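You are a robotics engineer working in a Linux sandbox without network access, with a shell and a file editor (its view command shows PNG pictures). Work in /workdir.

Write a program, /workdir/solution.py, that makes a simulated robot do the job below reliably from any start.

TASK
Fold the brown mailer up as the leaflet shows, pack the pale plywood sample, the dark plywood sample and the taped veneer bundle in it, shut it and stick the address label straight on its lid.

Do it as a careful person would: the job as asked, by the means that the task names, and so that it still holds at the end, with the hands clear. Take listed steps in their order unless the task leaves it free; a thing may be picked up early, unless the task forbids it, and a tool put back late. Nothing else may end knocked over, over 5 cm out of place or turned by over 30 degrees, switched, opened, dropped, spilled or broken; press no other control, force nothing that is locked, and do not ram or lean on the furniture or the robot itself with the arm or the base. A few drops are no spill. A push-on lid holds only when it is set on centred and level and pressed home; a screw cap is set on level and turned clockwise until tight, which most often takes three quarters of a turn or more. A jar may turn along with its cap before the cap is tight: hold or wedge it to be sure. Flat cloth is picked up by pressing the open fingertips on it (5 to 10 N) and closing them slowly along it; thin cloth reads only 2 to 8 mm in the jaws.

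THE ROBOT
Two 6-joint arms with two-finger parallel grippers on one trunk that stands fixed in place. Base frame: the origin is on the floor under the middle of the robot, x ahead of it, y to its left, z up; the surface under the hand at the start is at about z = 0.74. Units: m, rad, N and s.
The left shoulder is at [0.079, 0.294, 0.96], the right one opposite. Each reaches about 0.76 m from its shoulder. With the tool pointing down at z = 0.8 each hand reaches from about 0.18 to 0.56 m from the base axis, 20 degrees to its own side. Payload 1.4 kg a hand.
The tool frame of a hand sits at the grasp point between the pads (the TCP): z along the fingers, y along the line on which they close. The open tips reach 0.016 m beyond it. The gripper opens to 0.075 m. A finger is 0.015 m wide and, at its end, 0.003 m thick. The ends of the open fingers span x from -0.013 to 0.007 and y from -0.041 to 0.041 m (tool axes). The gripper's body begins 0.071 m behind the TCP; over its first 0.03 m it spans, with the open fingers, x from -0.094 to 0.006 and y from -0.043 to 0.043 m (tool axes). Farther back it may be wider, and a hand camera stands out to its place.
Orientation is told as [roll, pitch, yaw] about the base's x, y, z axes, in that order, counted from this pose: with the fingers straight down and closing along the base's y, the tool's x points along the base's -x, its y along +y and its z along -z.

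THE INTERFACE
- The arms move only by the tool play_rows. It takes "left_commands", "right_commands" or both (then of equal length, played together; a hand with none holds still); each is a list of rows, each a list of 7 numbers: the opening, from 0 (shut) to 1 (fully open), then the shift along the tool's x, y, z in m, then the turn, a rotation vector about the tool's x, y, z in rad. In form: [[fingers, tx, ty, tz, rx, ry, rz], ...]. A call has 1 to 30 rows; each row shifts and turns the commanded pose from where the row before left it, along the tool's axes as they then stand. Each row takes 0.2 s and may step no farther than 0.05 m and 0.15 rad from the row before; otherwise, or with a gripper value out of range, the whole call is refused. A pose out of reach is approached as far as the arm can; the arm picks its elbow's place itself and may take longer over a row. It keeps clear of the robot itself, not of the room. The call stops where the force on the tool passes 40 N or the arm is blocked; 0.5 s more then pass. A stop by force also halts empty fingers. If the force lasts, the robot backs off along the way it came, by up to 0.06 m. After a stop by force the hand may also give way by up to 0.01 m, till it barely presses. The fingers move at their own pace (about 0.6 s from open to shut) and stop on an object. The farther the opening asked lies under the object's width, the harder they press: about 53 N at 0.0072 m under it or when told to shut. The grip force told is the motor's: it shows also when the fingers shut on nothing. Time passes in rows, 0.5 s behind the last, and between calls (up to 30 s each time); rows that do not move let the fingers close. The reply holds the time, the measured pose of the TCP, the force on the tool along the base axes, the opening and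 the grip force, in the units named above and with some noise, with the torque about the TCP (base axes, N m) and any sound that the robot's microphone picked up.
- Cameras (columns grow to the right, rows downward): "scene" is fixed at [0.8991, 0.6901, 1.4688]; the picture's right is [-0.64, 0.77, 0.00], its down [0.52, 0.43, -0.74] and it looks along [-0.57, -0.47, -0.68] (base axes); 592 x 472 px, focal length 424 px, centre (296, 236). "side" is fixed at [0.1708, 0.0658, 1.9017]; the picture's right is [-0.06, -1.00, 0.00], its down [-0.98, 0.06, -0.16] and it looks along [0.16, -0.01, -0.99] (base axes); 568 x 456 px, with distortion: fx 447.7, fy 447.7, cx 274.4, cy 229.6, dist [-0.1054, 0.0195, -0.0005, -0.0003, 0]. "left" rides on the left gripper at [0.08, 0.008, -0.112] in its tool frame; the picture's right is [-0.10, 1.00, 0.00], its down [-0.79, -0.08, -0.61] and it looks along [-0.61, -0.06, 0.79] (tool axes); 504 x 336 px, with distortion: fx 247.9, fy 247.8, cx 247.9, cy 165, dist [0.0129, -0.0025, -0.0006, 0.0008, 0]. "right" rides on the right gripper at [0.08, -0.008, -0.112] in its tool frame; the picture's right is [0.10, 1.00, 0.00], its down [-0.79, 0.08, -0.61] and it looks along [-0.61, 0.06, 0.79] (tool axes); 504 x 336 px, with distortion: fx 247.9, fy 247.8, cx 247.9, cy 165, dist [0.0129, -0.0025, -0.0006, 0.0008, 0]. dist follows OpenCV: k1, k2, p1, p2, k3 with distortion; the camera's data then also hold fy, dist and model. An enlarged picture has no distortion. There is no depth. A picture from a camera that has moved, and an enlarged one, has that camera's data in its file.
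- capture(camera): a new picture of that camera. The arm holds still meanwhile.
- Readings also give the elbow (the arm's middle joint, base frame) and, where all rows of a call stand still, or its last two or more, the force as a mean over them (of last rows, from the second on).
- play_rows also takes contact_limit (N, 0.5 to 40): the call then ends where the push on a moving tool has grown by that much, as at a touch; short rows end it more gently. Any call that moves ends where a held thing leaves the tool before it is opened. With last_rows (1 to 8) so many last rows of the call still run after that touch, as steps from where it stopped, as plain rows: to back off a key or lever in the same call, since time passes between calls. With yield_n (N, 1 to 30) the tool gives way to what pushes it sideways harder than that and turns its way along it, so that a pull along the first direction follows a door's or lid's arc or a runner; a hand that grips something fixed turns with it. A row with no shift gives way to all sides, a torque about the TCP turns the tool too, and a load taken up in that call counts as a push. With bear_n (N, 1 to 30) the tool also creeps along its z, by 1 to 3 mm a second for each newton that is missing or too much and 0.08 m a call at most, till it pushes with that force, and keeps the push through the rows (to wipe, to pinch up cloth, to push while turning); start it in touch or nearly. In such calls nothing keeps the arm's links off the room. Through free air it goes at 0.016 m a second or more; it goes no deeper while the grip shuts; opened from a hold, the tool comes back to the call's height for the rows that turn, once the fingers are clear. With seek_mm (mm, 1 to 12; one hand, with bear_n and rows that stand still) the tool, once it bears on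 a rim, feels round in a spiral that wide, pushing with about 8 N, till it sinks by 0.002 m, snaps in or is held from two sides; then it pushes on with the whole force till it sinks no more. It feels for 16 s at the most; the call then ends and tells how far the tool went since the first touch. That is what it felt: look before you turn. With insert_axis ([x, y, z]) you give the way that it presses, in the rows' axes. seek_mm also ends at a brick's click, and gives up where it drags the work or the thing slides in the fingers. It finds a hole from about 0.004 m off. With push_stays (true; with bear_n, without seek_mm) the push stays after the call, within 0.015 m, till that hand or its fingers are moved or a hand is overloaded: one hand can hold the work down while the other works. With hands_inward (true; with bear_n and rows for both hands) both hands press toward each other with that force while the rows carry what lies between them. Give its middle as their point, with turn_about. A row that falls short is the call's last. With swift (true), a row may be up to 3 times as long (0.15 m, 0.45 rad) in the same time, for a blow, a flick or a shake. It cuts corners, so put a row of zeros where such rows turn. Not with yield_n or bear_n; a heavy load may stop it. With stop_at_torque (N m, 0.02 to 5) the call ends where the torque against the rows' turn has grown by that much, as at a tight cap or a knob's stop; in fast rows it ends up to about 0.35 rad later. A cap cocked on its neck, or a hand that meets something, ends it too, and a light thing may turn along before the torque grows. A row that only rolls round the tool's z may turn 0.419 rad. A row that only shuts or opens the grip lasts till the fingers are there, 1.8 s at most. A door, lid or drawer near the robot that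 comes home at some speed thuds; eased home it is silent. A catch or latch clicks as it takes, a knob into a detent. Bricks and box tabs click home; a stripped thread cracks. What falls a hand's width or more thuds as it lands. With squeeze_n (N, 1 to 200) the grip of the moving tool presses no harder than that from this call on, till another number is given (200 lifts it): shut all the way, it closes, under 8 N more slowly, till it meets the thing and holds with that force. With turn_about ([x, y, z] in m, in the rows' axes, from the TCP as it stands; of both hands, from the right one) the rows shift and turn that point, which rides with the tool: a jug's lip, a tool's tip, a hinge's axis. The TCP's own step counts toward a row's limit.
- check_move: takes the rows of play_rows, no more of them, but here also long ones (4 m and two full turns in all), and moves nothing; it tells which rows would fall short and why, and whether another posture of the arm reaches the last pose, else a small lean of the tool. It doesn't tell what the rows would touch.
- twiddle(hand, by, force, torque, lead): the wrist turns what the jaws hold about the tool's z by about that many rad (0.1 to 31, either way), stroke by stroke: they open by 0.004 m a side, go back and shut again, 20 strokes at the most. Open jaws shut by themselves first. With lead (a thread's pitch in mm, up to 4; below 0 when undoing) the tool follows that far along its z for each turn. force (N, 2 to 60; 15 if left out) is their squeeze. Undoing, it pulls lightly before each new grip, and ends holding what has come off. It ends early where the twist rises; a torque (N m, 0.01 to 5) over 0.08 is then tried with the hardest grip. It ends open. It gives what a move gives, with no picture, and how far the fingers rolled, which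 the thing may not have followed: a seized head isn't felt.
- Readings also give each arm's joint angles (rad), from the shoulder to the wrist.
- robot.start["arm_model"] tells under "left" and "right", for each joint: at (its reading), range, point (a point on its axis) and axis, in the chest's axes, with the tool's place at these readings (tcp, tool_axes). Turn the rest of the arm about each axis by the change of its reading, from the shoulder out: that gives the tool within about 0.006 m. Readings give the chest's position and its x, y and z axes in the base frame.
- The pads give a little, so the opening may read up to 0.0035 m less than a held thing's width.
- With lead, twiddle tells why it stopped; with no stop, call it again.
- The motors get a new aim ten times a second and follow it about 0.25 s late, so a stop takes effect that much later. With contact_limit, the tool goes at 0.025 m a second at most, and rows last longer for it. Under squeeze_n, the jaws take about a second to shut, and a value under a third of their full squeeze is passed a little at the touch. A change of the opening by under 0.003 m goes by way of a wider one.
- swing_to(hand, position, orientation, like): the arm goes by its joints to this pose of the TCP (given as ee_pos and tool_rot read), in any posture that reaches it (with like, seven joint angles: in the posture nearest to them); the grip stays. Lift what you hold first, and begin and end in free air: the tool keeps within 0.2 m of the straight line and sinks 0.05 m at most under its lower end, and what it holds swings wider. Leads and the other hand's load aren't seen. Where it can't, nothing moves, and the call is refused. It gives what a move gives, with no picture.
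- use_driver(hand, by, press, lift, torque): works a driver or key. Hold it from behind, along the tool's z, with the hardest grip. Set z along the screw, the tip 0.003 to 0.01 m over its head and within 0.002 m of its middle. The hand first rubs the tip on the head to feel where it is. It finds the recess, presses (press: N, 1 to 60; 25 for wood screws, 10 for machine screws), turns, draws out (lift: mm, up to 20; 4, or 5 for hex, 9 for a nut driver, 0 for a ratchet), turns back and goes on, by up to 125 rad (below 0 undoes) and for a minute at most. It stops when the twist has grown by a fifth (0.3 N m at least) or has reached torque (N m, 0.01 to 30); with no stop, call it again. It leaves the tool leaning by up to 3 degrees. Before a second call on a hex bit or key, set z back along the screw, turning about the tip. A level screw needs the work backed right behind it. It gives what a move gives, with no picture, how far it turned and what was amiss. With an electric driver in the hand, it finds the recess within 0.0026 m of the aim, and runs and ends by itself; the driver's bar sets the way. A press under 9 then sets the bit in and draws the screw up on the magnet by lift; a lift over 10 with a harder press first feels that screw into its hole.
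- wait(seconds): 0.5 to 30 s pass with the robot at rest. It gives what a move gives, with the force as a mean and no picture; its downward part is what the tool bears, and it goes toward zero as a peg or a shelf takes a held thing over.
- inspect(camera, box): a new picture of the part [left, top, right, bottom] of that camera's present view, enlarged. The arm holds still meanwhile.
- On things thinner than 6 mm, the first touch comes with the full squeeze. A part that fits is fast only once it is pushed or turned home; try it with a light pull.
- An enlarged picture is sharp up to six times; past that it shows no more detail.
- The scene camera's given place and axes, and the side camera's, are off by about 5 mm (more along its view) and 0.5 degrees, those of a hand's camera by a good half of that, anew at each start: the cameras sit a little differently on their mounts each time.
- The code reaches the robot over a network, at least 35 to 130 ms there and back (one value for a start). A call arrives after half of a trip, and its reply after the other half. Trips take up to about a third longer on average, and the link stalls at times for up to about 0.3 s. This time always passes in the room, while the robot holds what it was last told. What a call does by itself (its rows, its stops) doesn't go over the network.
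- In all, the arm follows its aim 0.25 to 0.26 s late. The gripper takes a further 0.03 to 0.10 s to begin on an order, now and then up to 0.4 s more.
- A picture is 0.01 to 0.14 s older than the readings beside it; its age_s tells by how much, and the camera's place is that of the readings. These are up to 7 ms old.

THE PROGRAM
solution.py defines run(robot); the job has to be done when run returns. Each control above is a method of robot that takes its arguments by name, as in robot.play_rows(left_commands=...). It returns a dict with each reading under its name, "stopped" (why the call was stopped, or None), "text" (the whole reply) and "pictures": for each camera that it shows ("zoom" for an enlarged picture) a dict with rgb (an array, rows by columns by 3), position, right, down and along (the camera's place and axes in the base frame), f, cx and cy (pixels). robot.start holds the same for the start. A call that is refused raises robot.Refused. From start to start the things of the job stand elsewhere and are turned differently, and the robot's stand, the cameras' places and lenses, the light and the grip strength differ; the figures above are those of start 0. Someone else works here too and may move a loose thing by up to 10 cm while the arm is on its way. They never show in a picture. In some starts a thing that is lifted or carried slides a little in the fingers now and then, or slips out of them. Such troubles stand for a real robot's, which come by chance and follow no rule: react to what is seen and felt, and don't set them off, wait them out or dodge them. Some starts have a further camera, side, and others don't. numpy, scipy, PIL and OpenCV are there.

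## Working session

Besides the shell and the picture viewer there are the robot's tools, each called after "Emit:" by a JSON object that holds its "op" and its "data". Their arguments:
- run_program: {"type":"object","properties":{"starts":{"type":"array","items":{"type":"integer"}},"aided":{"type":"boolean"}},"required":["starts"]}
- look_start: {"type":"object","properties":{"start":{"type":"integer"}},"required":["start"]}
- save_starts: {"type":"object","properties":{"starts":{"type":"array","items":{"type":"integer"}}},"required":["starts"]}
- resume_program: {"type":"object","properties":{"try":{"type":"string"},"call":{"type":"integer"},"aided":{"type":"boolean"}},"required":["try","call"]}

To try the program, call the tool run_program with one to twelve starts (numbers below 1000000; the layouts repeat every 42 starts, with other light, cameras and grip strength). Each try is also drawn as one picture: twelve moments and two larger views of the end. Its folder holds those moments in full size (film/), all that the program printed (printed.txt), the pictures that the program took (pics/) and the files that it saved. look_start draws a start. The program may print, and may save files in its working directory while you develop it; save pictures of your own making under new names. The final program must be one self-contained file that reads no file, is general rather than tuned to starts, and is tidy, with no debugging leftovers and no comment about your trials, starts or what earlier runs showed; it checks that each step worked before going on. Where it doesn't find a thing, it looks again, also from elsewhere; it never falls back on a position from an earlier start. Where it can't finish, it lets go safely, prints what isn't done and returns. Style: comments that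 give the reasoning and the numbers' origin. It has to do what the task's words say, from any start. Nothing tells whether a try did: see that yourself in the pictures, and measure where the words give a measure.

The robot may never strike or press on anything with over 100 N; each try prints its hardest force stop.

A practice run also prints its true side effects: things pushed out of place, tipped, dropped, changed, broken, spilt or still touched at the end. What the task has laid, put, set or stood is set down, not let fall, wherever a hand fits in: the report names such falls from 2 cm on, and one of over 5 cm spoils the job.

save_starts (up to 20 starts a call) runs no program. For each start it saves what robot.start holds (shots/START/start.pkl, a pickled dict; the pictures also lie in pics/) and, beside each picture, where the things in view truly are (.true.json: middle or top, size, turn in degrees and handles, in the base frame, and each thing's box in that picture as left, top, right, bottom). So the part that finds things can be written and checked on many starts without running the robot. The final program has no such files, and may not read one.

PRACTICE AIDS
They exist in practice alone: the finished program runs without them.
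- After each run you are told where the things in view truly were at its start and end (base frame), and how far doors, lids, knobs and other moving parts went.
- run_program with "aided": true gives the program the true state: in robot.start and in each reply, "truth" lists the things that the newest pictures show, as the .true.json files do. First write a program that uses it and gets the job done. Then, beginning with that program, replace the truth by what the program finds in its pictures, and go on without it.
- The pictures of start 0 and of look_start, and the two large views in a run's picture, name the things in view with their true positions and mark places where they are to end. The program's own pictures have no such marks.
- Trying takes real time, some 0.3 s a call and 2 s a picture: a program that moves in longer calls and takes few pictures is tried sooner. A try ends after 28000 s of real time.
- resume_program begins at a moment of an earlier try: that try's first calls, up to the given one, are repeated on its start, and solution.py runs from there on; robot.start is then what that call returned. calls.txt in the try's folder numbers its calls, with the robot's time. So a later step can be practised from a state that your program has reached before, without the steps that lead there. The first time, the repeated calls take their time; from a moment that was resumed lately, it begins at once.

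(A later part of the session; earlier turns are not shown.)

```bash
cd /workdir; sed -n 216,420p src/ops.py
```

```text
    handle=by_front(87); f=Flap(b,n,handle); x,_,z=on(f.now,n+'iw',f.s*235.8,0,0)*[f.s,1,1]; z=max(12,z-20)
    for e in((x+30,z+45,50),(x+20,z+2,55),(x-14,z,55)): f.add(*e,0,f.now)
    for e in RAISE[:3]: f.push(*e)
    f.push(28,3,3,45,55,0); f.push(28,3,3,90,55,0,8); plan=team(b,f.stages,handle); yield plan[0]
    cost,h,g,_,goals=plan; log('plan raise',n,round(cost,1),NAME[h],'hold',g.handle)
    travel(b,h,goals[0],0); hold(b,-h,g); g=g.but(g=0); b.go({-h:[g,g.by(0,0,lift)]},v=8,tag='lift')
    b.go({h:goals[1]},v=15); b.go({h:goals[2]},v=6,tag='under'); b.go({-h:[g,g.but(F=-13*Z)],h:goals[3]},v=6,tag='lower')
    b.go({h:goals[4:6]},v=10,tag='raise'); b.go({h:goals[6:]},v=15,tag='out'); unhold(b,-h); b.ang=bent(b.ang,**{n+'ow':26})
REROLL=((90,72,56,45,18,4),(90,78,72,45,8,4))+ROLL[-2:]
def roll_stages(b,n,handle,dr=-12):
    f=Flap(b,n,handle); ow,wt,iw=(b.ang[n+k] for k in('ow','wt','iw'))
    if wt<25 or ow<38:
        f.push(ow,wt,iw,90,55,0,15); f.push(ow,wt,iw,45,55,0,15)
        for e in RAISE:
            if e[0]>ow: f.push(*e)
        for e in ROLL: f.push(*e[:3],e[3]+dr*(e[2]<60),*e[4:])
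    else:
        for th,r,t,o,back,F in((ow,50,55,75,60,0),(ow,50,55,75,10,0),((ow+90)/2,48,55,75,0,1.5),(90,46,55,75,0,3),(90,42,40,68,0,3)):
            ang=bent(f.now,**{n+'ow':th}); x,_,z=on(ang,n+'ow',f.s*(103.3+r),0,0)*[f.s,1,1]+rot(Y,t)@[-o,0,back]; f.add(x,z,t,o,ang,-F*A([np.sin(rad(th)),-np.cos(rad(th))]))
        f.push(90,wt+5,iw+5,45 if iw>30 else 35,27,3)
        for e in REROLL if iw>30 else ROLL:
            if e[1]+e[2]>min(wt+iw+15,160): f.push(*e[:3],e[3]+dr*(e[2]<56),*e[4:])
    ang=f.stages[-1].ang; f.add(94,20,0,14,ang); f.add(88,85,0,24,ang); f.add(97.5,80,0,0,ang)
    return f.stages
def roll(b,n,dr=-12,squeeze=60):
    other='rl'[n=='r']; state=lambda tag:log(tag,b.clicks-clicks,[b.real[n+k] for k in('ow','wt','iw')],b.real['bw'],b.real['fw'],a.opening)
    for handle,toll in[(by_front(87),0)] if b.ang[other+'ow']>80 else[(by_ear(other+'be',90),0),(by_ear(other+'be',87),12)]:
        plan=team(b,roll_stages(b,n,handle,dr),handle)
        if len(plan)>1: break
    yield plan[0]+toll
    cost,h,g,_,goals=plan; log('plan roll',n,round(cost,1),NAME[h],goals[-1].p,goals[-1].R[:,2],goals[-1].R[:,0],'hold',g.handle); clicks=b.clicks; a=b.arm[h]
    travel(b,h,goals[0],goals[0].g); hold(b,-h,g); b.go({h:goals[1]},v=15,squeeze_n=12); dF=0*Z; path=goals[2:-3]
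    for i,e in enumerate(path,len(ROLL)-len(path)):
        for k in range(1+2*(i>1)):
            b.go({h:e.but(F=e.F+dF)},v=8,w=.07,tag=f'roll{i}'); free=[i<5,1,1]; need=b.need(h)*free; dF=dF*free+.6*need; dF*=min(1,6/(norm(dF)+1e-6))
            if norm(need)<1.5: break
        if b.at(h,e.pt)[2]>e.p[2]+15: raise Short('the fingers are caught on the side wall')
    shut,up,over=goals[-3:]
    for k in range(4):
        b.go({h:shut.but(g=0)},rows=3,hold=6,squeeze_n=squeeze if k<2 else 60); b.show('shut'); state('SHUT')
        if a.opening<13: break
        b.go({h:shut.but(g=a.opening+4)},hold=1); state('EASED')
    doubled=6<a.opening<13
    for press,squeeze in((12,10),(21,12),(27,16),(27,10))*doubled:
        b.go({h:shut.but(g=0)},hold=3,squeeze_n=squeeze); b.go({h:[shut.by(0,y,-z,g=0,F=-press*Z) for y,z in((8,2),(-8,4),(0,6))]},v=4,tag='slide'); state('SLID')
        if b.clicks>clicks: break
    b.go({h:shut.but(p=b.at(h,shut.pt))}); b.grip(h,24,squeeze_n=200); state('OPEN'); b.go({h:up},v=20,tag='up'); b.truth()
    if doubled and b.clicks==clicks:
        b.exact(h,over); b.go({h:over.by(0,0,-13)},v=5); b.go({h:over.by(0,0,-14,F=-22*Z)},tag='press'); pause(b,3); state('PRESSED'); b.go({h:[over.by(0,0,-13),over.by(0,0,15)]})
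    unhold(b,-h,fast=b.clicks>clicks); state('ROLLED')
    if b.clicks>clicks: b.latched.add(n); b.ang=bent(b.ang,bw=84,fw=87,tilt=0,**{n+k:a for k,a in LATCHED.items()})
    else: b.ang=bent(b.ang,**{n+'ow':52,n+'wt':60,n+'iw':50})
def carry(b,P):
    """one hand takes the front wall from above and slides the mailer along the poses P"""
    Rw,t=fold(b.ang)['fw']; up=-Rw[:,1]; touch={'fw':60}
    goals=[G(Rw@[u,-103,1.5]+t,rot(Rw[:,2],beta)@frame(-up,cam*Rw[:,0]),26) for u in(30,-30) for beta in range(-50,51,10) for cam in(1,-1)]; best=(np.inf,)
    for h in NAME:
        p=A([g.p for g in goals]); R=A([g.R for g in goals]); c=np.abs(R[:,:,2]@X); qs,_,cs=zip(*[rate(moved(b,pose),h,p,R,26,b.ang,touch) for pose in some(P)])
        c=c+np.max([*cs,*(rate(moved(b,pose),h,p-50*R[:,:,2],R,26,b.ang,touch)[2] for pose in P[[0,-1]])],0)+np.where(np.abs(np.diff(qs,axis=0)).max((0,2))>1.5,np.inf,0)
        if c.min()<best[0]: best=c.min(),h,goals[c.argmin()]
    yield best[0]
    c,h,g=best; log('plan carry',round(c,1),h,g.p,g.R[:,2],P[0],P[-1]); above=g.by(*-50*g.R[:,2]); alone(b,h); travel(b,h,above,g.g); b.go({h:g},v=12); b.grip(h,0,hold=3,squeeze_n=30); b.show('held')
    b.go({h:[b.into(g.but(g=0),p) for p in P]},v=15,w=.07,tag='carry',tries=0); b.set(*P[-1]); b.grip(h,g.g,squeeze_n=200); b.go({h:above},v=20,tag='up')
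def cheapest(b,h,ways,like,touch):
    """ways[k][i] is the goal of way k at moment i; gives the cost of each way"""
    cost=A(like,float)
    for goals,t in zip(zip(*ways),touch): cost=cost+rate(b,h,A([g.p+g.R@(TIP-g.pt) for g in goals]),A([g.R for g in goals]),goals[0].g,b.ang,t)[2]
    return cost
SAMPLES=('first','second','third')
GRIPS=[(G([u,0,4+5*abs(np.sin(rad(beta)))],rot(Y,beta)@frame(-Z,cam*X),72),(beta/30)**2+abs(u)/15) for beta in range(-54,55,9) for cam in(1,-1) for u in(0,-14,14,-28,28)]
def note(b,n,pose): b.things[n]=A(pose); b.blocks[n]=Block([*pose[:2],TABLE+9],pose[2],SAMPLE)
def takes(b,n):
    """for each hand the grips on sample n and their cost; the jaws may meet it askew, since it turns straight as they shut"""
    ways=[(i,b.into(g.but(R=rot(Z,skew)@g.R),b.things[n]),c+(skew/10)**2) for i,(g,c) in enumerate(GRIPS) for skew in(0,-14,14,-26,26)]; free={n:40,'table':15}
    return {h:(ways,cheapest(b,h,[[g,g.by(0,0,50)] for _,g,_ in ways],[c for *_,c in ways],[free]*2)) for h in NAME}
def grip_cost(b,n): return min(c.min() for _,c in takes(b,n).values())
def plan_transfer(b,n,places):
    best=(np.inf,); free={n:40,'table':15}
    for h,(ways,first) in takes(b,n).items():
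        for k in sorted(first.reshape(len(GRIPS),-1).argmin(1)+np.arange(0,len(ways),len(ways)//len(GRIPS)),key=first.item):
            if first[k]>=best[0]: break
            i,take,_=ways[k]; puts=[b.into(GRIPS[i][0],(*pose[:2],pose[2]+turn)).by(0,0,z,g=56) for pose,z,_ in places for turn in(0,180)]
            c=first[k]+cheapest(b,h,[[g,g.by(0,0,35),g.by(0,0,100-g.p[2])] for g in puts],[c for *_,c in places for _ in'ab'],[{**free,'base':15}]*3)
            if c.min()<best[0]: best=c.min(),h,take,puts[c.argmin()],places[c.argmin()//2]
    return best
def seek(b,n,views):
    """looks for sample n in these views and notes where it is; gives how far that is from where it was, or None"""
    others=[p for k,p in b.things.items() if k not in(n,'label',*b.packed)]
    found=[p for p,_ in find_samples(views,footprint(b,4)) if all(norm((p-e)[:2])>40 for e in others)]
    for p in sorted(found,key=lambda p:norm((p-b.things[n])[:2])):
        p,share=max((fit_sample(views,p+u*rot(Z,p[2])@X) for u in(0,-20,20)),key=lambda e:e[1]); d=p-b.things[n]; log('seek',n,p,round(share,2))
        if share>.35: p[2]-=180*round(d[2]/180); note(b,n,p); return norm([*d[:2],.6*((d[2]+90)%180-90)])
def search(b,n):
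    """looks for a sample that isn't where it was: round that place, then all over the table"""
    park(b)
    for spots in([b.things[n][:2]],[(x,y) for y in(430,200,-200,-430) for x in(330,540)]):
        if seek(b,n,[snap(b,c) for c in b.fixed]+list(gazes(b,spots,380))) is not None: return
    raise Short('a sample is nowhere to be seen')
def rake(b,n):
    """a sample that lies too far or too hemmed in to be gripped is pushed 60 mm by the shut fingers: toward the shoulder, or along one of its axes"""
    pose=b.things[n]; M=rot(Z,pose[2]); centre=A([*pose[:2],TABLE+8]); best=np.inf,; near={n:30,'table':15}
    for h in NAME:
        toward=unit([60-pose[0],-300*h-pose[1],0]); far_end=max((M@[u,v,0] for u in(-36,36) for v in(-24,24)),key=lambda e:-e@toward)
        for d,at in[(toward,far_end)]+[(M@e,-M@(e*SAMPLE)) for e in(X,-X,Y,-Y)]:
            c=copy.copy(b); c.things=dict(b.things); c.blocks=dict(b.blocks); note(c,n,pose+60*d); cells=c.blocks[n].away(GRID+centre*Z)<8
            if(cells&(footprint(b)|(b.blocks['clutter'].table==0))).any() or any(k.away(GRID[cells]+centre*Z).min()==0 for m,k in b.blocks.items() if m!=n): continue
            then=min(20,grip_cost(c,n)); at=b.M.T@(centre+at-b.c); d=b.M.T@d
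            tries=[G(at-24*d,R,0) for R in POSES[POSES[:,2,2]<-.6][::2]]; tilts=[3*(1+g.R[2,2])+3*max(0,g.R[:,2]@d) for g in tries]
            cost=then+cheapest(b,h,[[g.by(0,0,45),g,g.by(*85*d)] for g in tries],tilts,[near,near,{**near,n:999}])
            if cost.min()<best[0]: best=cost.min(),h,tries[cost.argmin()],d
    yield best[0]
    cost,h,g,d=best; log('plan rake',cost,NAME[h],b.M@d); alone(b,h); travel(b,h,g.by(0,0,45),0); b.go({h:[g,g.by(*85*d)]},v=10,tag='rake'); b.go({h:g.by(*78*d+50*Z)}); note(b,n,pose+60*b.M@d)
def transfer(b,n,places):
    """takes sample n across its width and sets it down at the best of these places (pose, height above the table, cost)"""
    for attempt in range(10):
        plan=plan_transfer(b,n,places)
        if len(plan)==1:
            if grip_cost(b,n)<np.inf: raise Short('no hand can carry a sample to its place')
            work=rake(b,n)
            if next(work)==np.inf: raise Short('a sample lies out of reach')
            next(work,None); search(b,n); continue
        cost,h,take,put,(pose,z,_)=plan; a=b.arm[h]; before=b.things[n]; log('transfer',n,round(cost,1),NAME[h],before,take.R[:,2],put.p); alone(b,h); travel(b,h,take.by(0,0,50),72)
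        shift=seek(b,n,[snap(b,NAME[h])])
        if shift is None: search(b,n)
        if shift is None or shift>6: continue
        take=take.by(*b.M.T@[*(b.things[n]-before)[:2],0]); b.exact(h,take.by(0,0,24),2,v=15); b.go({h:take},v=15,tag='at'); b.grip(h,40,hold=3,squeeze_n=30); b.show('held')
        try:
            if not 43<a.opening<52: raise Short('the sample is not between the jaws')
            b.go({h:take.by(0,0,85,g=40)},v=25,tries=0); del b.blocks[n]; travel(b,h,put.by(0,0,95-z),load=58); b.exact(h,put.by(0,0,12,g=40),2,v=25,tries=0)
            if a.opening<43: raise Short('the sample slipped out')
        except Short as e:
            log('RETRY',e); note(b,n,[*(b.c+b.M@b.at(h))[:2],before[2]]); g=b.goal(h); b.go({h:[g.but(g=72),g.by(0,0,max(0,90-g.p[2]),g=72)]},squeeze_n=200); search(b,n); continue
        b.go({h:put.but(g=40,F=-2*Z)},v=6,tag='down'); b.grip(h,58,squeeze_n=200); b.go({h:put.by(0,0,95-z,g=58)},v=25,tag='up')
        note(b,n,pose); return b.M.T@([*pose[:2],TABLE+z]-b.c)
    raise Short('a sample could not be picked up')
def outline_of(ang): return np.vstack([EDGE_AT[EDGE_PANEL==i][::3]@R.T+t for i,(R,t) in enumerate(list(fold(ang).values()))])
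def routes(b):
    """ways to slide the mailer to poses that leave it room, the likelier ones first (Dijkstra on a lattice of poses); the first way is to stay"""
    step=A([20,20,6]); now=A([*b.c[:2],b.yaw]); lo=np.minimum(np.ceil(([280,-180,-140]-now)/step),0); hi=np.maximum(np.floor(([500,290,-40]-now)/step),0); yield now[None]
    P=now+step*np.stack(np.meshgrid(*map(np.arange,lo,hi+1),indexing='ij'),-1); E=outline_of(b.ang); cells=GRID+(TABLE+10)*Z
    def gap_to(names,below):
        gaps=np.min([b.blocks[n].away(cells) for n in names]+[999+0*cells[...,0]],0); gaps=gaps-CELL*cv2.distanceTransform((gaps==0).astype(np.uint8),cv2.DIST_L2,5)
        return np.stack([lookup(gaps,P[:,:,k,None,:]*[1,1,0]+E[E[:,2]<below]@rot(Z,P[0,0,k,2]).T).min(-1) for k in range(P.shape[2])],-1)
    gap=np.minimum(gap_to(['clutter'],999),gap_to(['feeder','label'],110)); loose=sum(gap_to([n],45)<30 for n in SAMPLES if n in b.blocks); toll=1+loose+(np.maximum(30-gap,0)/6)**2
    index=np.arange(gap.size).reshape(gap.shape); graph=[]
    for d in A(list(np.ndindex(3,3,3)))[14:]-1:
        i,j=(index[tuple(slice(max(0,e),n+min(0,e)) for e,n in zip(s*d,gap.shape))].ravel() for s in(1,-1)); graph.append((norm(d)*(toll.flat[i]+toll.flat[j])/2,i,j))
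    w,i,j=map(np.concatenate,zip(*graph)); start=index[tuple((-lo).astype(int))]; far,back=dijkstra(coo_matrix((w,(i,j)),shape=(gap.size,)*2),False,start,True)
    P=P.reshape(-1,3); gap=(gap+0*loose).ravel(); home=((P[:,0]-430)/30)**2+(P[:,1]/150)**2+((np.abs(P[:,2]+90)-16)/11)**2
    cost=home+far/15+.4*np.ravel(loose)+(np.maximum(70-gap,0)/25)**2+np.where(gap<14,np.inf,0); cost[np.abs((P-now)/step).max(1)<1.5]=np.inf
    for alike in(1.4,.5):
        left=cost.copy()
        while left.min()<40:
            way=[left.argmin()]; cost[way[0]]=np.inf; left[np.abs((P-P[way[0]])/step/[1,2,1]).max(1)<alike]=np.inf
            while way[-1]!=start: way.append(back[way[-1]])
            W=P[way[::-1]]; W[1:-1]=(W[:-2]+W[1:-1]+W[2:])/3; yield W
def slide(b,way):
    """moves the mailer along this way, as far as one grip can take it"""
    for end in sorted({max(2,round(len(way)*u)) for u in(1,.8,.6,.45,.3,.15)},reverse=True):
        for step in[carry(b,way[:end])]*int(b.ang['fw']>55)+[haul(b,way[:end])]*int(b.ang['bw']<20):
            if next(step)<12: next(step,None); return way[end-1:]
    raise Short('no hand can slide the mailer')
def gaze(b,h,p,far,slant=25):
    """points the hand's camera at the place p (base frame) from this far, as steeply as the arm can; p comes to lie clear of the fingers in the picture"""
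    Rm,pm=mount(h); R=b.M.T@POSES; ray=R@Rm@unit([0,-.1,1]); tips=b.M.T@(p-b.c)-far*ray+R@(TIP-pm); steep=deg(np.arccos(-ray[:,2])); k=np.flatnonzero(steep<50)
    q,B,c=rate(b,h,tips[k],R[k],75,b.ang); ok=c<np.inf
    if not ok.any(): raise Short('no view')
    c[ok]+=crowd(apart(B[ok],b.balls(-h))-30)+cramp(room(b,B[ok],b.ang)/2); c+=(steep[k]/slant)**2+(norm(q-b.arm[h].q,axis=1)/2.5)**2; i=k[c.argmin()]; travel(b,h,G(tips[i],R[i],75),75)
def gazes(b,spots,far,z=TABLE):
    """pictures of these places on the table, each by the hand on that side"""
    for x,y in spots:
        h=LEFT if y>0 else RIGHT
        try: gaze(b,h,A([x,y,z]),far)
        except Short: continue
        yield snap(b,NAME[h])
def snap(b,cam,part=None):
    """a picture with the camera's place corrected and the arms masked; with part, an enlargement that holds these points"""
    if part is not None:
        v=View(b.cams[cam]); h=RIGHT if cam=='right' else LEFT; a=b.arm[h]; size=A(v.rgb.shape[1::-1])
        U=v.pixel(part,v.moved(b.fixed[cam]) if cam in b.fixed else true_camera(h,a.qm,a.play,a.cal)); lo=np.clip(U.min(0),0,size-60); hi=np.clip(U.max(0),lo+59,size-1)
        b.last={**b.last,**b.r.inspect(camera=cam,box=[int(e) for e in(*lo,*hi)])}; pic=b.last['pictures']['zoom']
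    else: b.last={**b.last,**b.r.capture(camera=cam)}; pic=b.last['pictures'][cam]
    b.truth(); v=View(pic); v.pic=pic
    for h,a in b.arm.items():
        a.read(b.last)
        if cam==NAME[h]: v.q=read_joints(v,h); v.play=a.play; v.R,v.p=true_camera(h,v.q,a.play,a.cal)
    if cam in b.fixed: v.R,v.p=v.moved(b.fixed[cam])
    if part is not None: v.spread=np.r_[[rad(.08)]*3,1,1,1] if cam in b.fixed else np.r_[[rad(.2)]*3,1.5,1.5,1.5]
    mask_arms(v,{h:(a.qm+a.cal[:6],a.opening,a.cal[25:28]) for h,a in b.arm.items()}); return v
```

```bash
cd /workdir; cat src/end.py; cat src/x22.py
```

```text
def clasp(n,way,ang,o=0,back=0,F=(0,0,0)):
    """the jaws across panel n: their tips at its point, pointing along d in its plane"""
    at,d,cam=way; R,t=fold(ang)[n]; z=R@d; u=cam*R[:,2]; return G(R@[*at,1.5]+t-back*z,np.c_[np.cross(u,z),u,z],o,F)
def wing_pushes(b,n,goal=160):
    """the finger takes the wing low down, where it has little leverage on the lid's crease"""
    s=1 if n[0]=='r' else -1; r=b.ang[n]; out=[]; drawn=lambda u:{'l':b.ang['l']+(11 if u>0 else 7)*u,'bw':b.ang['bw']+max(0,u)*(91-b.ang['bw'])/2}
    for x,y in((137,180),):
        H=Hinge(b.ang,n,s*x,y); clear=lambda e:Stage(H.at(e[n],H.r+30,28)+25*Z,e)
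        out.append(Push(b,n,lambda th:(s*x,y),r,goal,[clear(b.ang),Contact(n,s*x,y,b.ang,16)],lambda e:[clear(e)],along=lambda th:drawn(np.cos(rad(th))*min(1,(th-r)/20))))
    return out
def tuck_ways():
    return [(((s*x,y),[-s*np.sin(rad(lean)),-np.cos(rad(lean)),0],cam),(lean/90)**2) for lean,x,y in((0,0,260),(10,20,260),(20,25,261),(30,30,262),(40,36,263),(50,42,264),(60,48,266)) for s in(1,-1) for cam in(1,-1)]
def twist_stages(b,n,ways,path):
    ways,like=zip(*ways); angs=[b.ang]
    for k in path:
        a,e=angs[-1],bent(angs[-1],**k); m=int(max(abs(e[j]-a[j]) for j in k)/25)+1
        angs+=[{j:a[j]+(e[j]-a[j])*i/m for j in a} for i in range(1,m+1)]
    stage=lambda ang,*k:Posed([clasp(n,w,ang,*k) for w in ways],ang,{n:90},A(like)/6)
    return [stage(b.ang,28,62),stage(b.ang,28)]+[stage(a,3) for a in angs[1:]]+[stage(angs[-1],18),stage(angs[-1],18,62)]
def plan_twist(b,n,ways,path,near=None):
    stages=twist_stages(b,n,ways,path)
    if near: return team(b,stages,near)
    best=(np.inf,)
    for h in NAME:
        options=choices(b,h,stages); cost,goals=chain(options) if options else(np.inf,0)
        if cost<best[0]: best=cost,h,None,stages,goals
    return best
def twist(b,n,ways,paths,near=None,press=0,dwell=14):
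    """grips panel n and turns it about its creases; the first of the paths that the arm can follow is taken"""
    for path in paths:
        plan=plan_twist(b,n,ways,path,near)
        if len(plan)>1: break
    yield plan[0]
    cost,h,g,stages,goals=plan; log('plan twist',n,round(cost,1),NAME[h],path,goals[1].p,goals[1].R[:,2],goals[1].R[:,0],g and g.p); alone(b,h); travel(b,h,goals[0],28)
    if g: hold(b,-h,g)
    b.go({h:goals[1]},v=12,tag='at'); b.grip(h,0,hold=3,squeeze_n=45); b.show('held')
    for i in range(2,len(goals)-2):
        before,now,after=(s.ang for s in stages[i-1:i+2]); b.go({h:goals[i].but(g=0,F=-press*fold(now)['l'][0][:,1])},v=10,w=.08,tag='twist')
        if any(before[k]<now[k]>after[k] for k in now): pause(b,dwell); b.show('top')
    b.go({h:goals[-3].but(g=0)}); b.go({h:goals[-2]},hold=2,squeeze_n=200,tag='open'); b.go({h:goals[-1]},v=15,tag='off')
    if g: unhold(b,-h)
    b.ang=stages[-1].ang
def near_middle(P): return norm(P[:,:2],axis=1)/50
def bearing(l,closing,inward):
    """the force that shuts the lid, and as much toward its hinge as the table's friction takes: this keeps the fold between the jaws"""
    F=.72*moment('l',l,0)/95*closing; return F+inward*min(5,(.38*(2-F[2])-F[1])/max(inward[1]+.38*inward[2],.1))
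WEDGE=44
def close_stages(b,rB=83):
    """the open jaws straddle the lid's front edge, one tip on the lid and one on the tuck flap"""
    ways=[(x,lean,cam,more) for x in(0,35,-35) for lean in(0,15,-15,30,-30,40,-40) for cam in(1,-1) for more in(0,8)]; like=A([(lean/30)**2+abs(x)/50+more/16 for x,lean,_,more in ways]); stages=[]
    touch={'l':70,'tf':70}; rest=min(b.ang['tf'],55)
    def add(th,phi,r,t,back=0,wider=0,press=0):
        ang=bent(b.ang,l=th,tf=phi,fw=90,bw=np.interp(th-b.ang['l'],[0,25],[b.ang['bw'],85])); T=fold(ang); goals=[]; nl=T['l'][0][:,2]; nt=T['tf'][0][:,2]
        for x,lean,cam,more in ways:
            R=rot(X,t+more)@rot(Y,lean)@frame(-Z,cam*X); u=R[:,1]*np.sign(R[1,1]); clear=abs(np.sin(rad(lean)))*5
            if press: p=on(ang,'l',x,124.3+r,-clear); o=wider; F=press*nl
            else:
                B=on(ang,'tf',x,244.2+r,-clear); e=T['tf'][0][:,1]; o=(on(ang,'l',0,200,-clear)-B)@nl/(u@nl)
                if wider: F=nt*.68*moment('tf',phi,rest)/r; o=min(75,o+wider)
                else: F=bearing(th,nl,-T['l'][0][:,1]); B=B+e*(o-WEDGE)*(u@nl)/(e@nl); o=WEDGE
                p=B+o*u
            goals.append(G(p-back*R[:,2],R,o,F*(not back),TIP+(R.T@u)*o/2))
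        stages.append(Posed(goals,ang,touch,like/10))
    th,phi=b.ang['l'],rest; lean=lambda l:max(0,l-25,th-8); add(th,phi,34,lean(0),40,24); add(th,phi,34,lean(0),8,24)
    for l,f,r,wider in((8,65,47.5,15),(12,85,50,10),(12,102,43,4),(18,113,42,0),(32,116,42,0),(45,116,42,0),(57,116,42,0),(67,116,42,0),(72,112,42,0)):
        if f>phi: l=max(l,th+l*(.7 if wider else .5))+.35*(50-rest)*(wider>0); add(l,f,r,lean(l),0,wider)
    for l,r,t,o in((72,rB+4,30,WEDGE),(72,rB+3,15,52),(74,rB,15,75),(78,rB-3,15,75),(83,rB-5,15,75),(89,rB-5,15,75)): add(l,90,r,t,0,o,4)
    add(90,90,rB-5,5,45,75,1)
    return stages
def solo_plan(b,stages):
    best=(np.inf,)
    for h in NAME:
        options=choices(b,h,stages); cost,goals=chain(options) if options else(np.inf,0)
        if cost<best[0]: best=cost,h,None,stages,goals
    return best
def close(b):
    plan=solo_plan(b,close_stages(b)); yield plan[0]
    cost,h,_,stages,goals=plan; log('plan close',round(cost,1),NAME[h],goals[4].p,goals[4].R[:,2],[round(g.g) for g in goals]); alone(b,h); travel(b,h,goals[0],goals[0].g); b.go({h:goals[1]},v=12,tag='at'); dF=0*Z
    for i,(s,e) in enumerate(zip(stages[2:],goals[2:-1])):
        inward=-fold(s.ang)['l'][0][:,1]*(s.ang['tf']>110); a=b.arm[h]
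        if a.g==WEDGE and a.opening>WEDGE+3 and not inward.any(): b.grip(h,a.opening+4); e=e.but(g=max(e.g,a.g))
        for k in range(1 if s.ang['l']<70 else 3):
            b.go({h:e.but(F=e.F+dF)},v=7,w=.07,tag=f'close{i}'); new=dF+(.3 if s.ang['l']<70 else .6)*b.need(h); new+=inward*(np.clip(new@inward,0,1)-new@inward); change=norm(new-dF); dF=new*min(1,5/(norm(new)+1e-6))
            if change<.35: break
        if s.ang['tf']==102 and(b.at(h,e.pt)-e.p)[2]>9: raise Short('the tuck flap does not bend')
        if s.ang['tf']==113 and a.opening>WEDGE+7: raise Short('the tuck flap has slipped between the jaws')
    b.go({h:e.but(p=b.at(h,e.pt),F=-12*Z)},tag='press'); pause(b,15); b.show('pressed'); b.go({h:e.but(p=b.at(h,e.pt),F=0*Z)}); b.go({h:goals[-1]},v=10,tag='off'); b.ang=bent(b.ang,l=180-b.ang['bw'],tf=90)
def close_to_feeder(blocks):
    """the obstacles for a hand that takes the label: not the label, and the feeder without its margin"""
    f=copy.copy(blocks['feeder']); f.half=A([60,59,38],np.float32); return {n:f if n=='feeder' else k for n,k in blocks.items() if n!='label'}
LABEL_AT=A([20,8,65.]); SLOPES=(5,15,25,35,45,52)
def plan_lay(b,holds,like=0):
    """holds: the tool's axes in those of the label, and the middle of the label's far edge from the finger tips. That edge touches the lid first, and the hand
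    comes down round it; the left hand will then pin the label. Gives the cost, the hold, the way down and the pin"""
    ways=[]; touch={'l':20}
    for R,(u,L,_) in holds:
        for slope in SLOPES: ways.append([G(LABEL_AT+[-u,LABEL[1]-L*np.cos(a),L*np.sin(a)+up],rot(X,-slope)@R) for a,up in[(rad(slope),35)]+[(a,0) for a in rad(np.linspace(slope,3.5,5))]])
    like=(np.zeros((len(holds),1))+A(like).reshape(-1,1)+((A(SLOPES)-25)/18)**2).ravel(); c=cheapest(b,RIGHT,[[w[0],w[-1],w[-1].by(0,-45,40)] for w in ways],like,[touch]*3)
    p=np.tile(LABEL_AT+[0,22,3],(len(LEAN),1)); _,B,pins=rate(b,LEFT,p,LEAN,40,b.ang,touch); pins+=3*np.abs(LEAN[:,1,1])+4*(1+LEAN[:,2,2]); best=np.inf,
    for k in np.argsort(c)[:16]:
        if c[k]>=best[0]: break
        put=ways[k][-1]; total=c[k]+pins+crowd(np.min([apart(B,e) for e in rate(b,RIGHT,put.p-[[0,0,0],[0,40,-4]],A([put.R]*2),0,b.ang,touch)[1]],0)-10)
        if total.min()<best[0]: best=total.min(),k//len(SLOPES),ways[k],G(p[0],LEAN[total.argmin()],40)
    return best
def plan_label(b):
    """the right hand takes the label by its free end. The jaws bend it straight across its length, and peel it off in that line, so nothing twists it"""
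    b=copy.copy(b); b.blocks=close_to_feeder(b.blocks); L=HELD+LABEL[1]; ways=[]; like=[]; slopes=(*SLOPES,60,68); grips=[(az,rot(Z,az)@aim(90,90,roll)) for az in range(-50,51,10) for roll in(90,-90)]
    for az,R in grips:
        for slope in slopes:
            g=G([0,-HELD,LABEL_Z-TABLE],rot(X,-slope)@R,max(28,slope-22)); a=rad(max(slope,25)); peel=L*A([0,1-np.cos(a),np.sin(a)])
            ways.append([b.into(e,b.things['label']) for e in(g.by(*-35*(R if slope<60 else g.R)[:,2]),g,g.by(*.4*peel,g=0),g.by(*peel+35*Z,g=0))]); like.append(((slope-25)/18)**2+(az/28)**2)
    c=cheapest(b,RIGHT,ways,like,[{'feeder':20}]*4).reshape(len(grips),-1); cost,*rest=plan_lay(b,[(R,L*Y) for _,R in grips],c.min(1))
    return(cost,ways[rest[0]*len(slopes)+c[rest[0]].argmin()],*rest[1:]) if rest else(cost,)
def smooth(b):
    """the parted finger tips press the label on, from its middle toward its ends"""
    Rs=[R for R in LEAN if R[2,2]<-.8 and abs(R[0,1])>.9]; rows=(0,-18,-38,18,38); stage=lambda d,up:Posed([G(LABEL_AT+[0,d,up],R,44) for R in Rs],b.ang,{'l':20},A([6*(1+R[2,2])+20*abs(R[2,1]) for R in Rs]))
    cost,h,*rest=*solo_plan(b,[stage(0,41.5),stage(-38,2.5),stage(38,2.5)]),None
    if not h: raise Short('no hand can press the label on')
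    g=rest[2][0].by(0,0,-40); log('plan smooth',cost,NAME[h],g.R[:,2]); alone(b,h); travel(b,h,g.by(0,0,40),44)
    for d in rows: b.go({h:[g.by(0,d,10),g.by(0,d,1),g.by(0,d,0,F=-10*Z)]},v=10,hold=1,tag='dab'); b.go({h:[g.by(0,d,1),g.by(0,d,10)]})
    b.go({h:g.by(0,0,45)})
BOTH_WAYS=np.r_[np.eye(3),-np.eye(3)]
def held_label(b,slope):
    """how the label hangs in the right hand, as plan_lay takes it; slope is how it should hang"""
    g=G(b.c+b.M@b.at(RIGHT),b.M@rot(X,-slope)); middle=g.p+HELD*g.R[:,1]; cams=list(b.fixed)
    try: gaze(b,LEFT,middle,300,60); cams.append('left')
    except Short: pass
    x,share=fit_sheet([snap(b,c,middle+80*BOTH_WAYS) for c in cams],g); log('SHEET',x,round(share,2))
    if share<.25: return None
    left,right=(sheet(g,x,A([[-33,45,0],[33,45,0.]]))-g.p)@b.M; far=(left+right)/2; Q=frame(np.cross(right-left,far),right-left)
    return Q.T@b.axes(RIGHT),far@Q
def label_on(b,pose,z,far):
    """the label's pose and the share of its outline that is seen, at height z near this pose"""
    views=list(gazes(b,[pose[:2]],far,z))+[snap(b,c,[*pose[:2],z]+80*BOTH_WAYS) for c in b.fixed]
    return fit_block(views,A(pose),LABEL,z,is_paper,lambda c:~is_paper(c),paling)
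def fetch_label(b):
    """peels the label off its feeder"""
    gaze(b,RIGHT,A([*b.things['label'][:2],LABEL_Z]),230); v=[snap(b,'right')]; p,score=find_label(v); p,share=fit_label(v,p); log('LABEL',p,score,share)
    if share<.4 or norm((p-b.things['label'])[:2])>150: raise Short('the label is not on its feeder')
    note_label(b,p); plan=plan_label(b)
    if len(plan)==1: raise Short('no hand can bring the label to the lid')
    cost,(pre,take,*peel),way,pin=plan; log('plan label',round(cost,1),take.R[:,2],way[0].R[:,2],pin.R[:,2]); b.blocks=dict(close_to_feeder(b.blocks),label=Block(b.blocks['label'].c,p[2],[*LABEL[:2],1])); alone(b,RIGHT)
    travel(b,RIGHT,pre,pre.g); del b.blocks['label']; b.go({RIGHT:take},v=10,tag='at'); b.grip(RIGHT,0,hold=4,squeeze_n=20); b.show('held'); b.label=way,pin; b.go({RIGHT:peel},v=6,tag='peel')
def lay_label(b):
    """lays the held label on the lid; the left hand pins it there while the right lets go"""
    h=RIGHT; way,pin=b.label; alone(b,h); travel(b,h,way[0],load=40)
    for _ in range(2):
        b.exact(h,way[0],1.5,v=15,tag='hover'); hang=held_label(b,deg(np.arccos(abs(way[0].R[2,1])))); better=plan_lay(b,[hang]) if hang else()
        if len(better)<2: break
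        *_,new,pin=better; turn=deg(norm(logm(way[0].R.T@new[0].R))); way=new; log('plan lay',round(better[0],1),round(turn),way[-1].p); b.go({h:way[0].by(0,0,10)},v=15)
        if turn<6: break
    b.exact(h,way[0].by(0,0,-25),1.5,v=10); b.label=None; b.laid=True; b.go({h:way[1:]},v=6,tag='arc'); put=way[-1]
    hold(b,-h,pin,10); b.grip(h,10,hold=3); b.go({h:[put.by(0,-24,1,g=10),put.by(0,-40,4,g=10)]},v=3,tag='off'); unhold(b,-h); alone(b,h); b.go({h:put.by(0,-45,40,g=40)},tag='off')
def stick(b):
    if not b.laid:
        if not b.label: fetch_label(b)
        lay_label(b)
    smooth(b); park(b); place=b.world(*LABEL_AT[:2],0); p,share=label_on(b,place,TABLE+LABEL_AT[2],260); log('ONLID',p-place,round(share,2)); b.laid=share>.3
    if not b.laid: raise Short('the label is not on the lid')
    b.askew=abs(p[2]-place[2])
LK=open('fits.pkl','wb')
def survey(b):
    """finds the blank, learns the arms' errors from it, and maps the table"""
    b.set(400,0,-90); b.joints({h:AWAY for h in NAME},75); views=[snap(b,c) for c in b.fixed]; pose,score,n=find_flat(views); b.set(*pose); log('POSE',pose,round(score,2),n)
    if score<.4: raise Short('the flat mailer was not found')
    for c,v in zip(b.fixed,views): b.fixed[c]=sight(v,pose,np.diag(1/v.spread**2),16)[0]; v.R,v.p=v.moved(b.fixed[c])
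    b.blocks['far']=Block([840,0,880],0,[300,900,140])
    for h,a in b.arm.items():
        own=[]; good=0
        for q in(*LOOKS,WATCH): b.joints({h:q}); own.append(snap(b,NAME[h])); good+=learn(a,own[-1],pose)
        for spot in[(0,0),(0,180),(-140,0),(140,0),(0,-60)]:
            if good>8: break
            try: alone(b,h); gaze(b,h,b.c+b.M@[*spot,0],300)
            except Short: continue
            own.append(snap(b,NAME[h])); good+=learn(a,own[-1],pose)
        for v in own: v.R,v.p=true_camera(h,v.q,v.play,a.cal)
        b.joints({h:AWAY}); views+=own+list(gazes(b,[(400,-430*h),(520,-330*h)],430)); b.joints({h:AWAY}); log('LEARNT',good,len(own))
    del b.blocks['far']; found=find_samples(views,footprint(b,5)); label,score=find_label(views); log('FOUND',found,label,score)
    if len(found)<3 or score<1:
        views+=gazes(b,[(x,y) for y in(520,300,-300,-520) for x in(280,560)],380); b.joints({h:AWAY for h in NAME}); found=find_samples(views,footprint(b,5)); label,score=find_label(views); log('FOUND',found,label,score)
    if len(found)<3 or score<1: raise Short('the samples and the label were not all found')
    for n,(p,_) in zip(SAMPLES,found): note(b,n,p)
    note_label(b,label); known=footprint(b,12)|np.any([k.away(GRID*[1,1,0]+k.c*Z)<(45 if n=='feeder' else 20) for n,k in b.blocks.items()],0); b.blocks['clutter']=Clutter(views,known); park(b)
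def note_label(b,pose):
    c=A([*pose[:2],LABEL_Z]); b.things['label']=A(pose); b.blocks['label']=Block(c,pose[2],[45,57,10]); b.blocks['feeder']=Block([*(c+38*rot(Z,pose[2])@Y)[:2],777],pose[2],[72,71,44])
def retreat(b):
    """after a step has gone wrong, each hand near the mailer stops pressing, lets go and draws back along its fingers"""
    for h in NAME:
        if norm(b.at(h)[:2])>300 or b.at(h)[2]>260: continue
        a=b.arm[h]; g=b.goal(h).but(p=b.at(h),F=0*Z,g=min(75,a.opening+14*(a.opening>1 or b.laid))); g.g*=not(b.label and h==RIGHT)
        for e,k in((g,dict(squeeze_n=200)),(backed(b,h,g,70),dict(v=20))):
            try: b.go({h:e},**k)
            except Short: pass
    b.held={}
    for h in in_turn(b):
        try: park(b,h)
        except Short: a=b.arm[h]; a.qm=WATCH.copy(); a.rest(); b.anchor(h)
def look(b):
    """brings the mailer's pose and angles up to date. If they don't fit the pictures, it takes wider ones, and more from above"""
    b.ang=settled(A([0,0,0,*map(b.ang.get,UNKNOWNS[3:])]),b.latched); shut=b.ang['l']>75; locked=[s+k for s in b.latched for k in LATCHED]+['rlw','llw']*int(shut)
    likely=[n for n in CREASES if abs(b.ang[n]-b.known[n])>5 and n not in locked]; guess=A([*b.c[:2],b.yaw,*map(b.ang.get,UNKNOWNS[3:])]); state=guess
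    for margin,above,enough in((45,'side' not in b.fixed,.85),(220,False,2),(70,True,.78),(70,True,.75)):
        part=(b.c+outline_of(b.ang)[::4,None]@b.M.T+margin*BOTH_WAYS).reshape(-1,3); views=[snap(b,c,part) for c in(*b.fixed,'left','right')]
        for h in NAME if above else():
            try: alone(b,h); gaze(b,h,b.c+40*Z,380); views+=[snap(b,c,part) for c in(NAME[h],'scene')]
            except Short: pass
        if above: park(b)
        for v in views: prepare(v,[k for n,k in b.blocks.items() if n in SAMPLES],b.blocks['clutter'])
        state,share=fit_mailer(views,state,likely,locked); b.set(*state[:3]); b.ang=settled(state,b.latched); record(b,views,guess,share,likely,locked)
        if share>enough: b.known=dict(b.ang); return
    raise Short('the mailer is not recognised')
def record(b,views,guess,share,likely,locked):
    o=''
    if 'brown mailer' in b.th:
        m=b.th['brown mailer']; o=f" err{A([*(b.c[:2]-A(m['centre'][:2])*1000),(b.yaw-m['yaw']+180)%360-180])} "+' '.join(f'{k}{b.ang[k]-a:+.0f}' for k,a in b.real.items() if abs(b.ang[k]-a)>4 and k not in locked)
    log('ANG',b.last['t'],f'q{share:.2f}',A([*b.c[:2],b.yaw]).round(),' '.join(f'{k}={v:.0f}' for k,v in b.ang.items() if abs(v)>2 and k not in locked),o)
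    pickle.dump(dict(t=b.last['t'],views=[dict(pic={**v.pic,'rgb':cv2.imencode('.png',v.pic['rgb'])[1]},R=v.R,p=v.p,spread=v.spread,open=cv2.imencode('.png',v.open)[1]) for v in views],guess=guess,likely=likely,locked=locked,pose=(*b.c[:2],b.yaw),ang=b.ang,real=b.real,th=b.th,packed=b.packed,things=b.things,clutter=b.blocks['clutter'].gap.astype(np.float16),table=b.blocks['clutter'].table),LK); LK.flush()
def swept(b,way,grow):
    """the cells that the mailer passes over on this way, and those within grow of where it ends"""
    return np.any([footprint(moved(b,p),22) for p in way]+[footprint(moved(b,way[-1]),grow)],0)
def lying_in(b,cells): return [n for n in SAMPLES if n not in b.packed and cells[b.blocks[n].away(GRID+(TABLE+9)*Z)==0].any()]
def spare_places(b,n,used):
    """free places on the table for sample n, on its own side and off the cells in used"""
    gap=np.minimum(cv2.distanceTransform((~used).astype(np.uint8),cv2.DIST_L2,5),cv2.distanceTransform(b.blocks['clutter'].table&~footprint(b,15),cv2.DIST_L2,5)-2)*CELL
    side=np.sign(b.things[n][1]-b.c[1]); cells=GRID[::4,::4].reshape(-1,3)+(TABLE+9)*Z; free=np.min([lookup(gap,cells)]+[k.away(cells)-22 for m,k in b.blocks.items() if m!=n],0)
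    cost=np.where((free>52)&(cells[:,1]*side>0),norm((cells[:,:2]-[380,side*450])/[100,110],axis=1)**2+(np.maximum(75-free,0)/20)**2,np.inf)
    return [((*cells[i,:2],yaw),0,cost[i]) for i in np.argsort(cost)[:8] if cost[i]<8 for yaw in(0,60,120)]
def plan_step(b,op,parts):
    """the cheapest of these parts of a step: its cost, its name and the work, ready to be done"""
    works={n:op(b,n) for n in parts}; cost,n=min((next(w),n) for n,w in works.items()); return cost,n,works[n]
def restage(b,op,parts,good,cost):
    """slides the mailer to where the arms can do a step better, after setting aside the samples in the way; False if there's no such place"""
    best=min(cost-2,30),None; began=time.process_time(); stuck={n for n in SAMPLES if n in b.blocks and grip_cost(b,n)==np.inf and next(rake(b,n))==np.inf}
    for way in routes(b):
        if time.process_time()-began>(60 if best[1] is None and cost==np.inf else 20): break
        used=swept(b,way,75); aside=lying_in(b,used)*(op is not pack) or lying_in(b,swept(b,way,22)); c=moved(b,way[-1]); c.blocks={n:k for n,k in b.blocks.items() if n not in aside}
        if(len(way)==1 and not aside)or stuck&set(aside) or not all(spare_places(b,n,used) for n in aside): continue
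        there=plan_step(c,op,parts)[0]+max(0,len(way)-8)/2; log('  there',way[-1],aside,round(there,1))
        if there<best[0]: best=there,way,used,aside
        if there<good: break
    if best[1] is None: return False
    _,way,used,aside=best
    for n in sorted(aside,key=lambda n:-abs(b.things[n][1])): transfer(b,n,spare_places(b,n,used))
    for _ in range(3):
        park(b)
        if len(way)>1: way=slide(b,way); park(b)
        look(b)
        if len(way)<3 or np.abs(way[0]-[*b.c[:2],b.yaw]).max()>20: break
        way[0]=*b.c[:2],b.yaw
    return True
def perform(b,op,parts,good,elsewhere):
    mishaps=0
    for moves in range(6):
        cost,n,work=plan_step(b,op,parts); log('cost',n,round(cost,1)); here=np.inf if elsewhere and not moves else cost
        if here<good or moves==5 or op is label or(mishaps>1 and cost<np.inf): break
        try:
            if not restage(b,op,parts,good,here): break
        except Short as e: log('RETRY',e); mishaps+=1; retreat(b); look(b)
    if cost==np.inf: raise Short('the arms find no way')
    next(work,None)
def posed(b,**k): c=copy.copy(b); c.ang=bent(b.ang,**k); return c
def front_wall(b,n):
    work=push(b,(front_pushes(b,g) for g in(144,140,136)),near_hinge,most=9,dwell=10); yield next(work)
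    next(work,None); b.pushes+=1
def back_ear(b,n): return push(b,[flat_ear_pushes(posed(b,fw=100),n)],by_front(100),18,3,dwell=8,lift=34)
def front_ear(b,n): return push(b,[ear_pushes(posed(b,fw=87),n,136)],by_front(87),20,3,dwell=8)
def wing(b,n): return push(b,[wing_pushes(b,n)],by_front(88),16,4,dwell=12)
def tuck(b,n): return twist(b,'tf',tuck_ways(),[[{'tf':g,'l':-8},{'l':0,'tf':.6*g-3}] for g in(95,88,80)],press=3)
def pack(b,n):
    low=[np.sign(x) for x,_,z in b.packed.values() if z<10]; slots=[(30*s,3,0) for s in(1,-1) if s not in low]
    if len(low)==len(b.packed): slots+=[(30*s,21,3) for s in low]+[(0,21,0)]*(len(low)==2)
    places=[(b.world(x,8,90),z,c) for x,z,c in slots]; cost=plan_transfer(b,n,places)[0]; awkward=cost>12 and grip_cost(b,n)>1; yield 11 if awkward else min(cost,29)
    if awkward or cost==np.inf: return transfer(b,n,spare_places(b,n,footprint(b,90)))
    b.packed[n]=transfer(b,n,places); del b.blocks[n]
def shut(b,n):
    """the shut mailer can't be slid any more, so it has to stand well for the label too"""
    c=posed(b,l=90,tf=90); work=close(b); cost=plan_label(c)[0]; yield cost if cost==np.inf else max(next(work),cost/2)
    next(work,None)
def label(b,n):
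    yield 0
    stick(b)
def under(**least): return lambda b:[n for n in least if b.ang[n]<least[n]]
STEPS=[('crease the front wall',under(fw=14),lambda b,n:raise_by_ear(b,n,10),6),
       ('raise the front wall',lambda b:['fw']*(b.ang['fw']<(79 if b.pushes<2 else 66)),front_wall,12),
       ('fold the back ears',under(rbe=68,lbe=68),back_ear,5.5),
       ('raise the back wall',lambda b:['rbe','lbe']*(b.ang['bw']<36),lambda b,n:erect(b,n),13),
       ('fold the front ears',under(rfe=66,lfe=66),front_ear,6),
       ('raise the sides',under(row=15,low=15),lambda b,n:raise_flap(b,n[0]),5),
       ('roll the sides in',lambda b:[n+'ow' for n in'rl' if n not in b.latched],lambda b,n:roll(b,n[0]),6.5),
       ('pack the samples',lambda b:[n for n in SAMPLES if n not in b.packed],pack,12),
       ('fold the wings',lambda b:under(rlw=91,llw=91)(b)*(b.ang['l']<50),wing,8),
       ('fold the tuck flap',under(tf=38),tuck,9),
       ('shut the lid',lambda b:['l']*int(b.ang['bw']+b.ang['l']<170),shut,7),
       ('stick the label',lambda b:['label']*(b.askew is None),label,99)]
def run(robot):
    b=Rig(robot); tries={}; failed=None
    try: survey(b); look(b)
    except Short as e: return log('FAIL',e)
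    while time.process_time()<900:
        name,parts,op,good=next(((name,todo(b),op,good) for name,todo,op,good in STEPS if todo(b)),[None]*4); key=name,len(parts or'')
        if name is None or tries.get(key)==6: break
        tries[key]=tries.get(key,0)+1; log('STEP',name,b.last['t']); b.wary=tries[key]>1
        try: perform(b,op,parts,good,failed==key or tries[key]in(3,5)); failed=None; park(b)
        except Short as e: log('RETRY',e); failed=key if isinstance(e,Blocked) else None; retreat(b)
        try: look(b)
        except Short as e: return log('FAIL',e)
    log('FAIL' if name else'END',name,list(tries.values()),round(time.process_time()))
```

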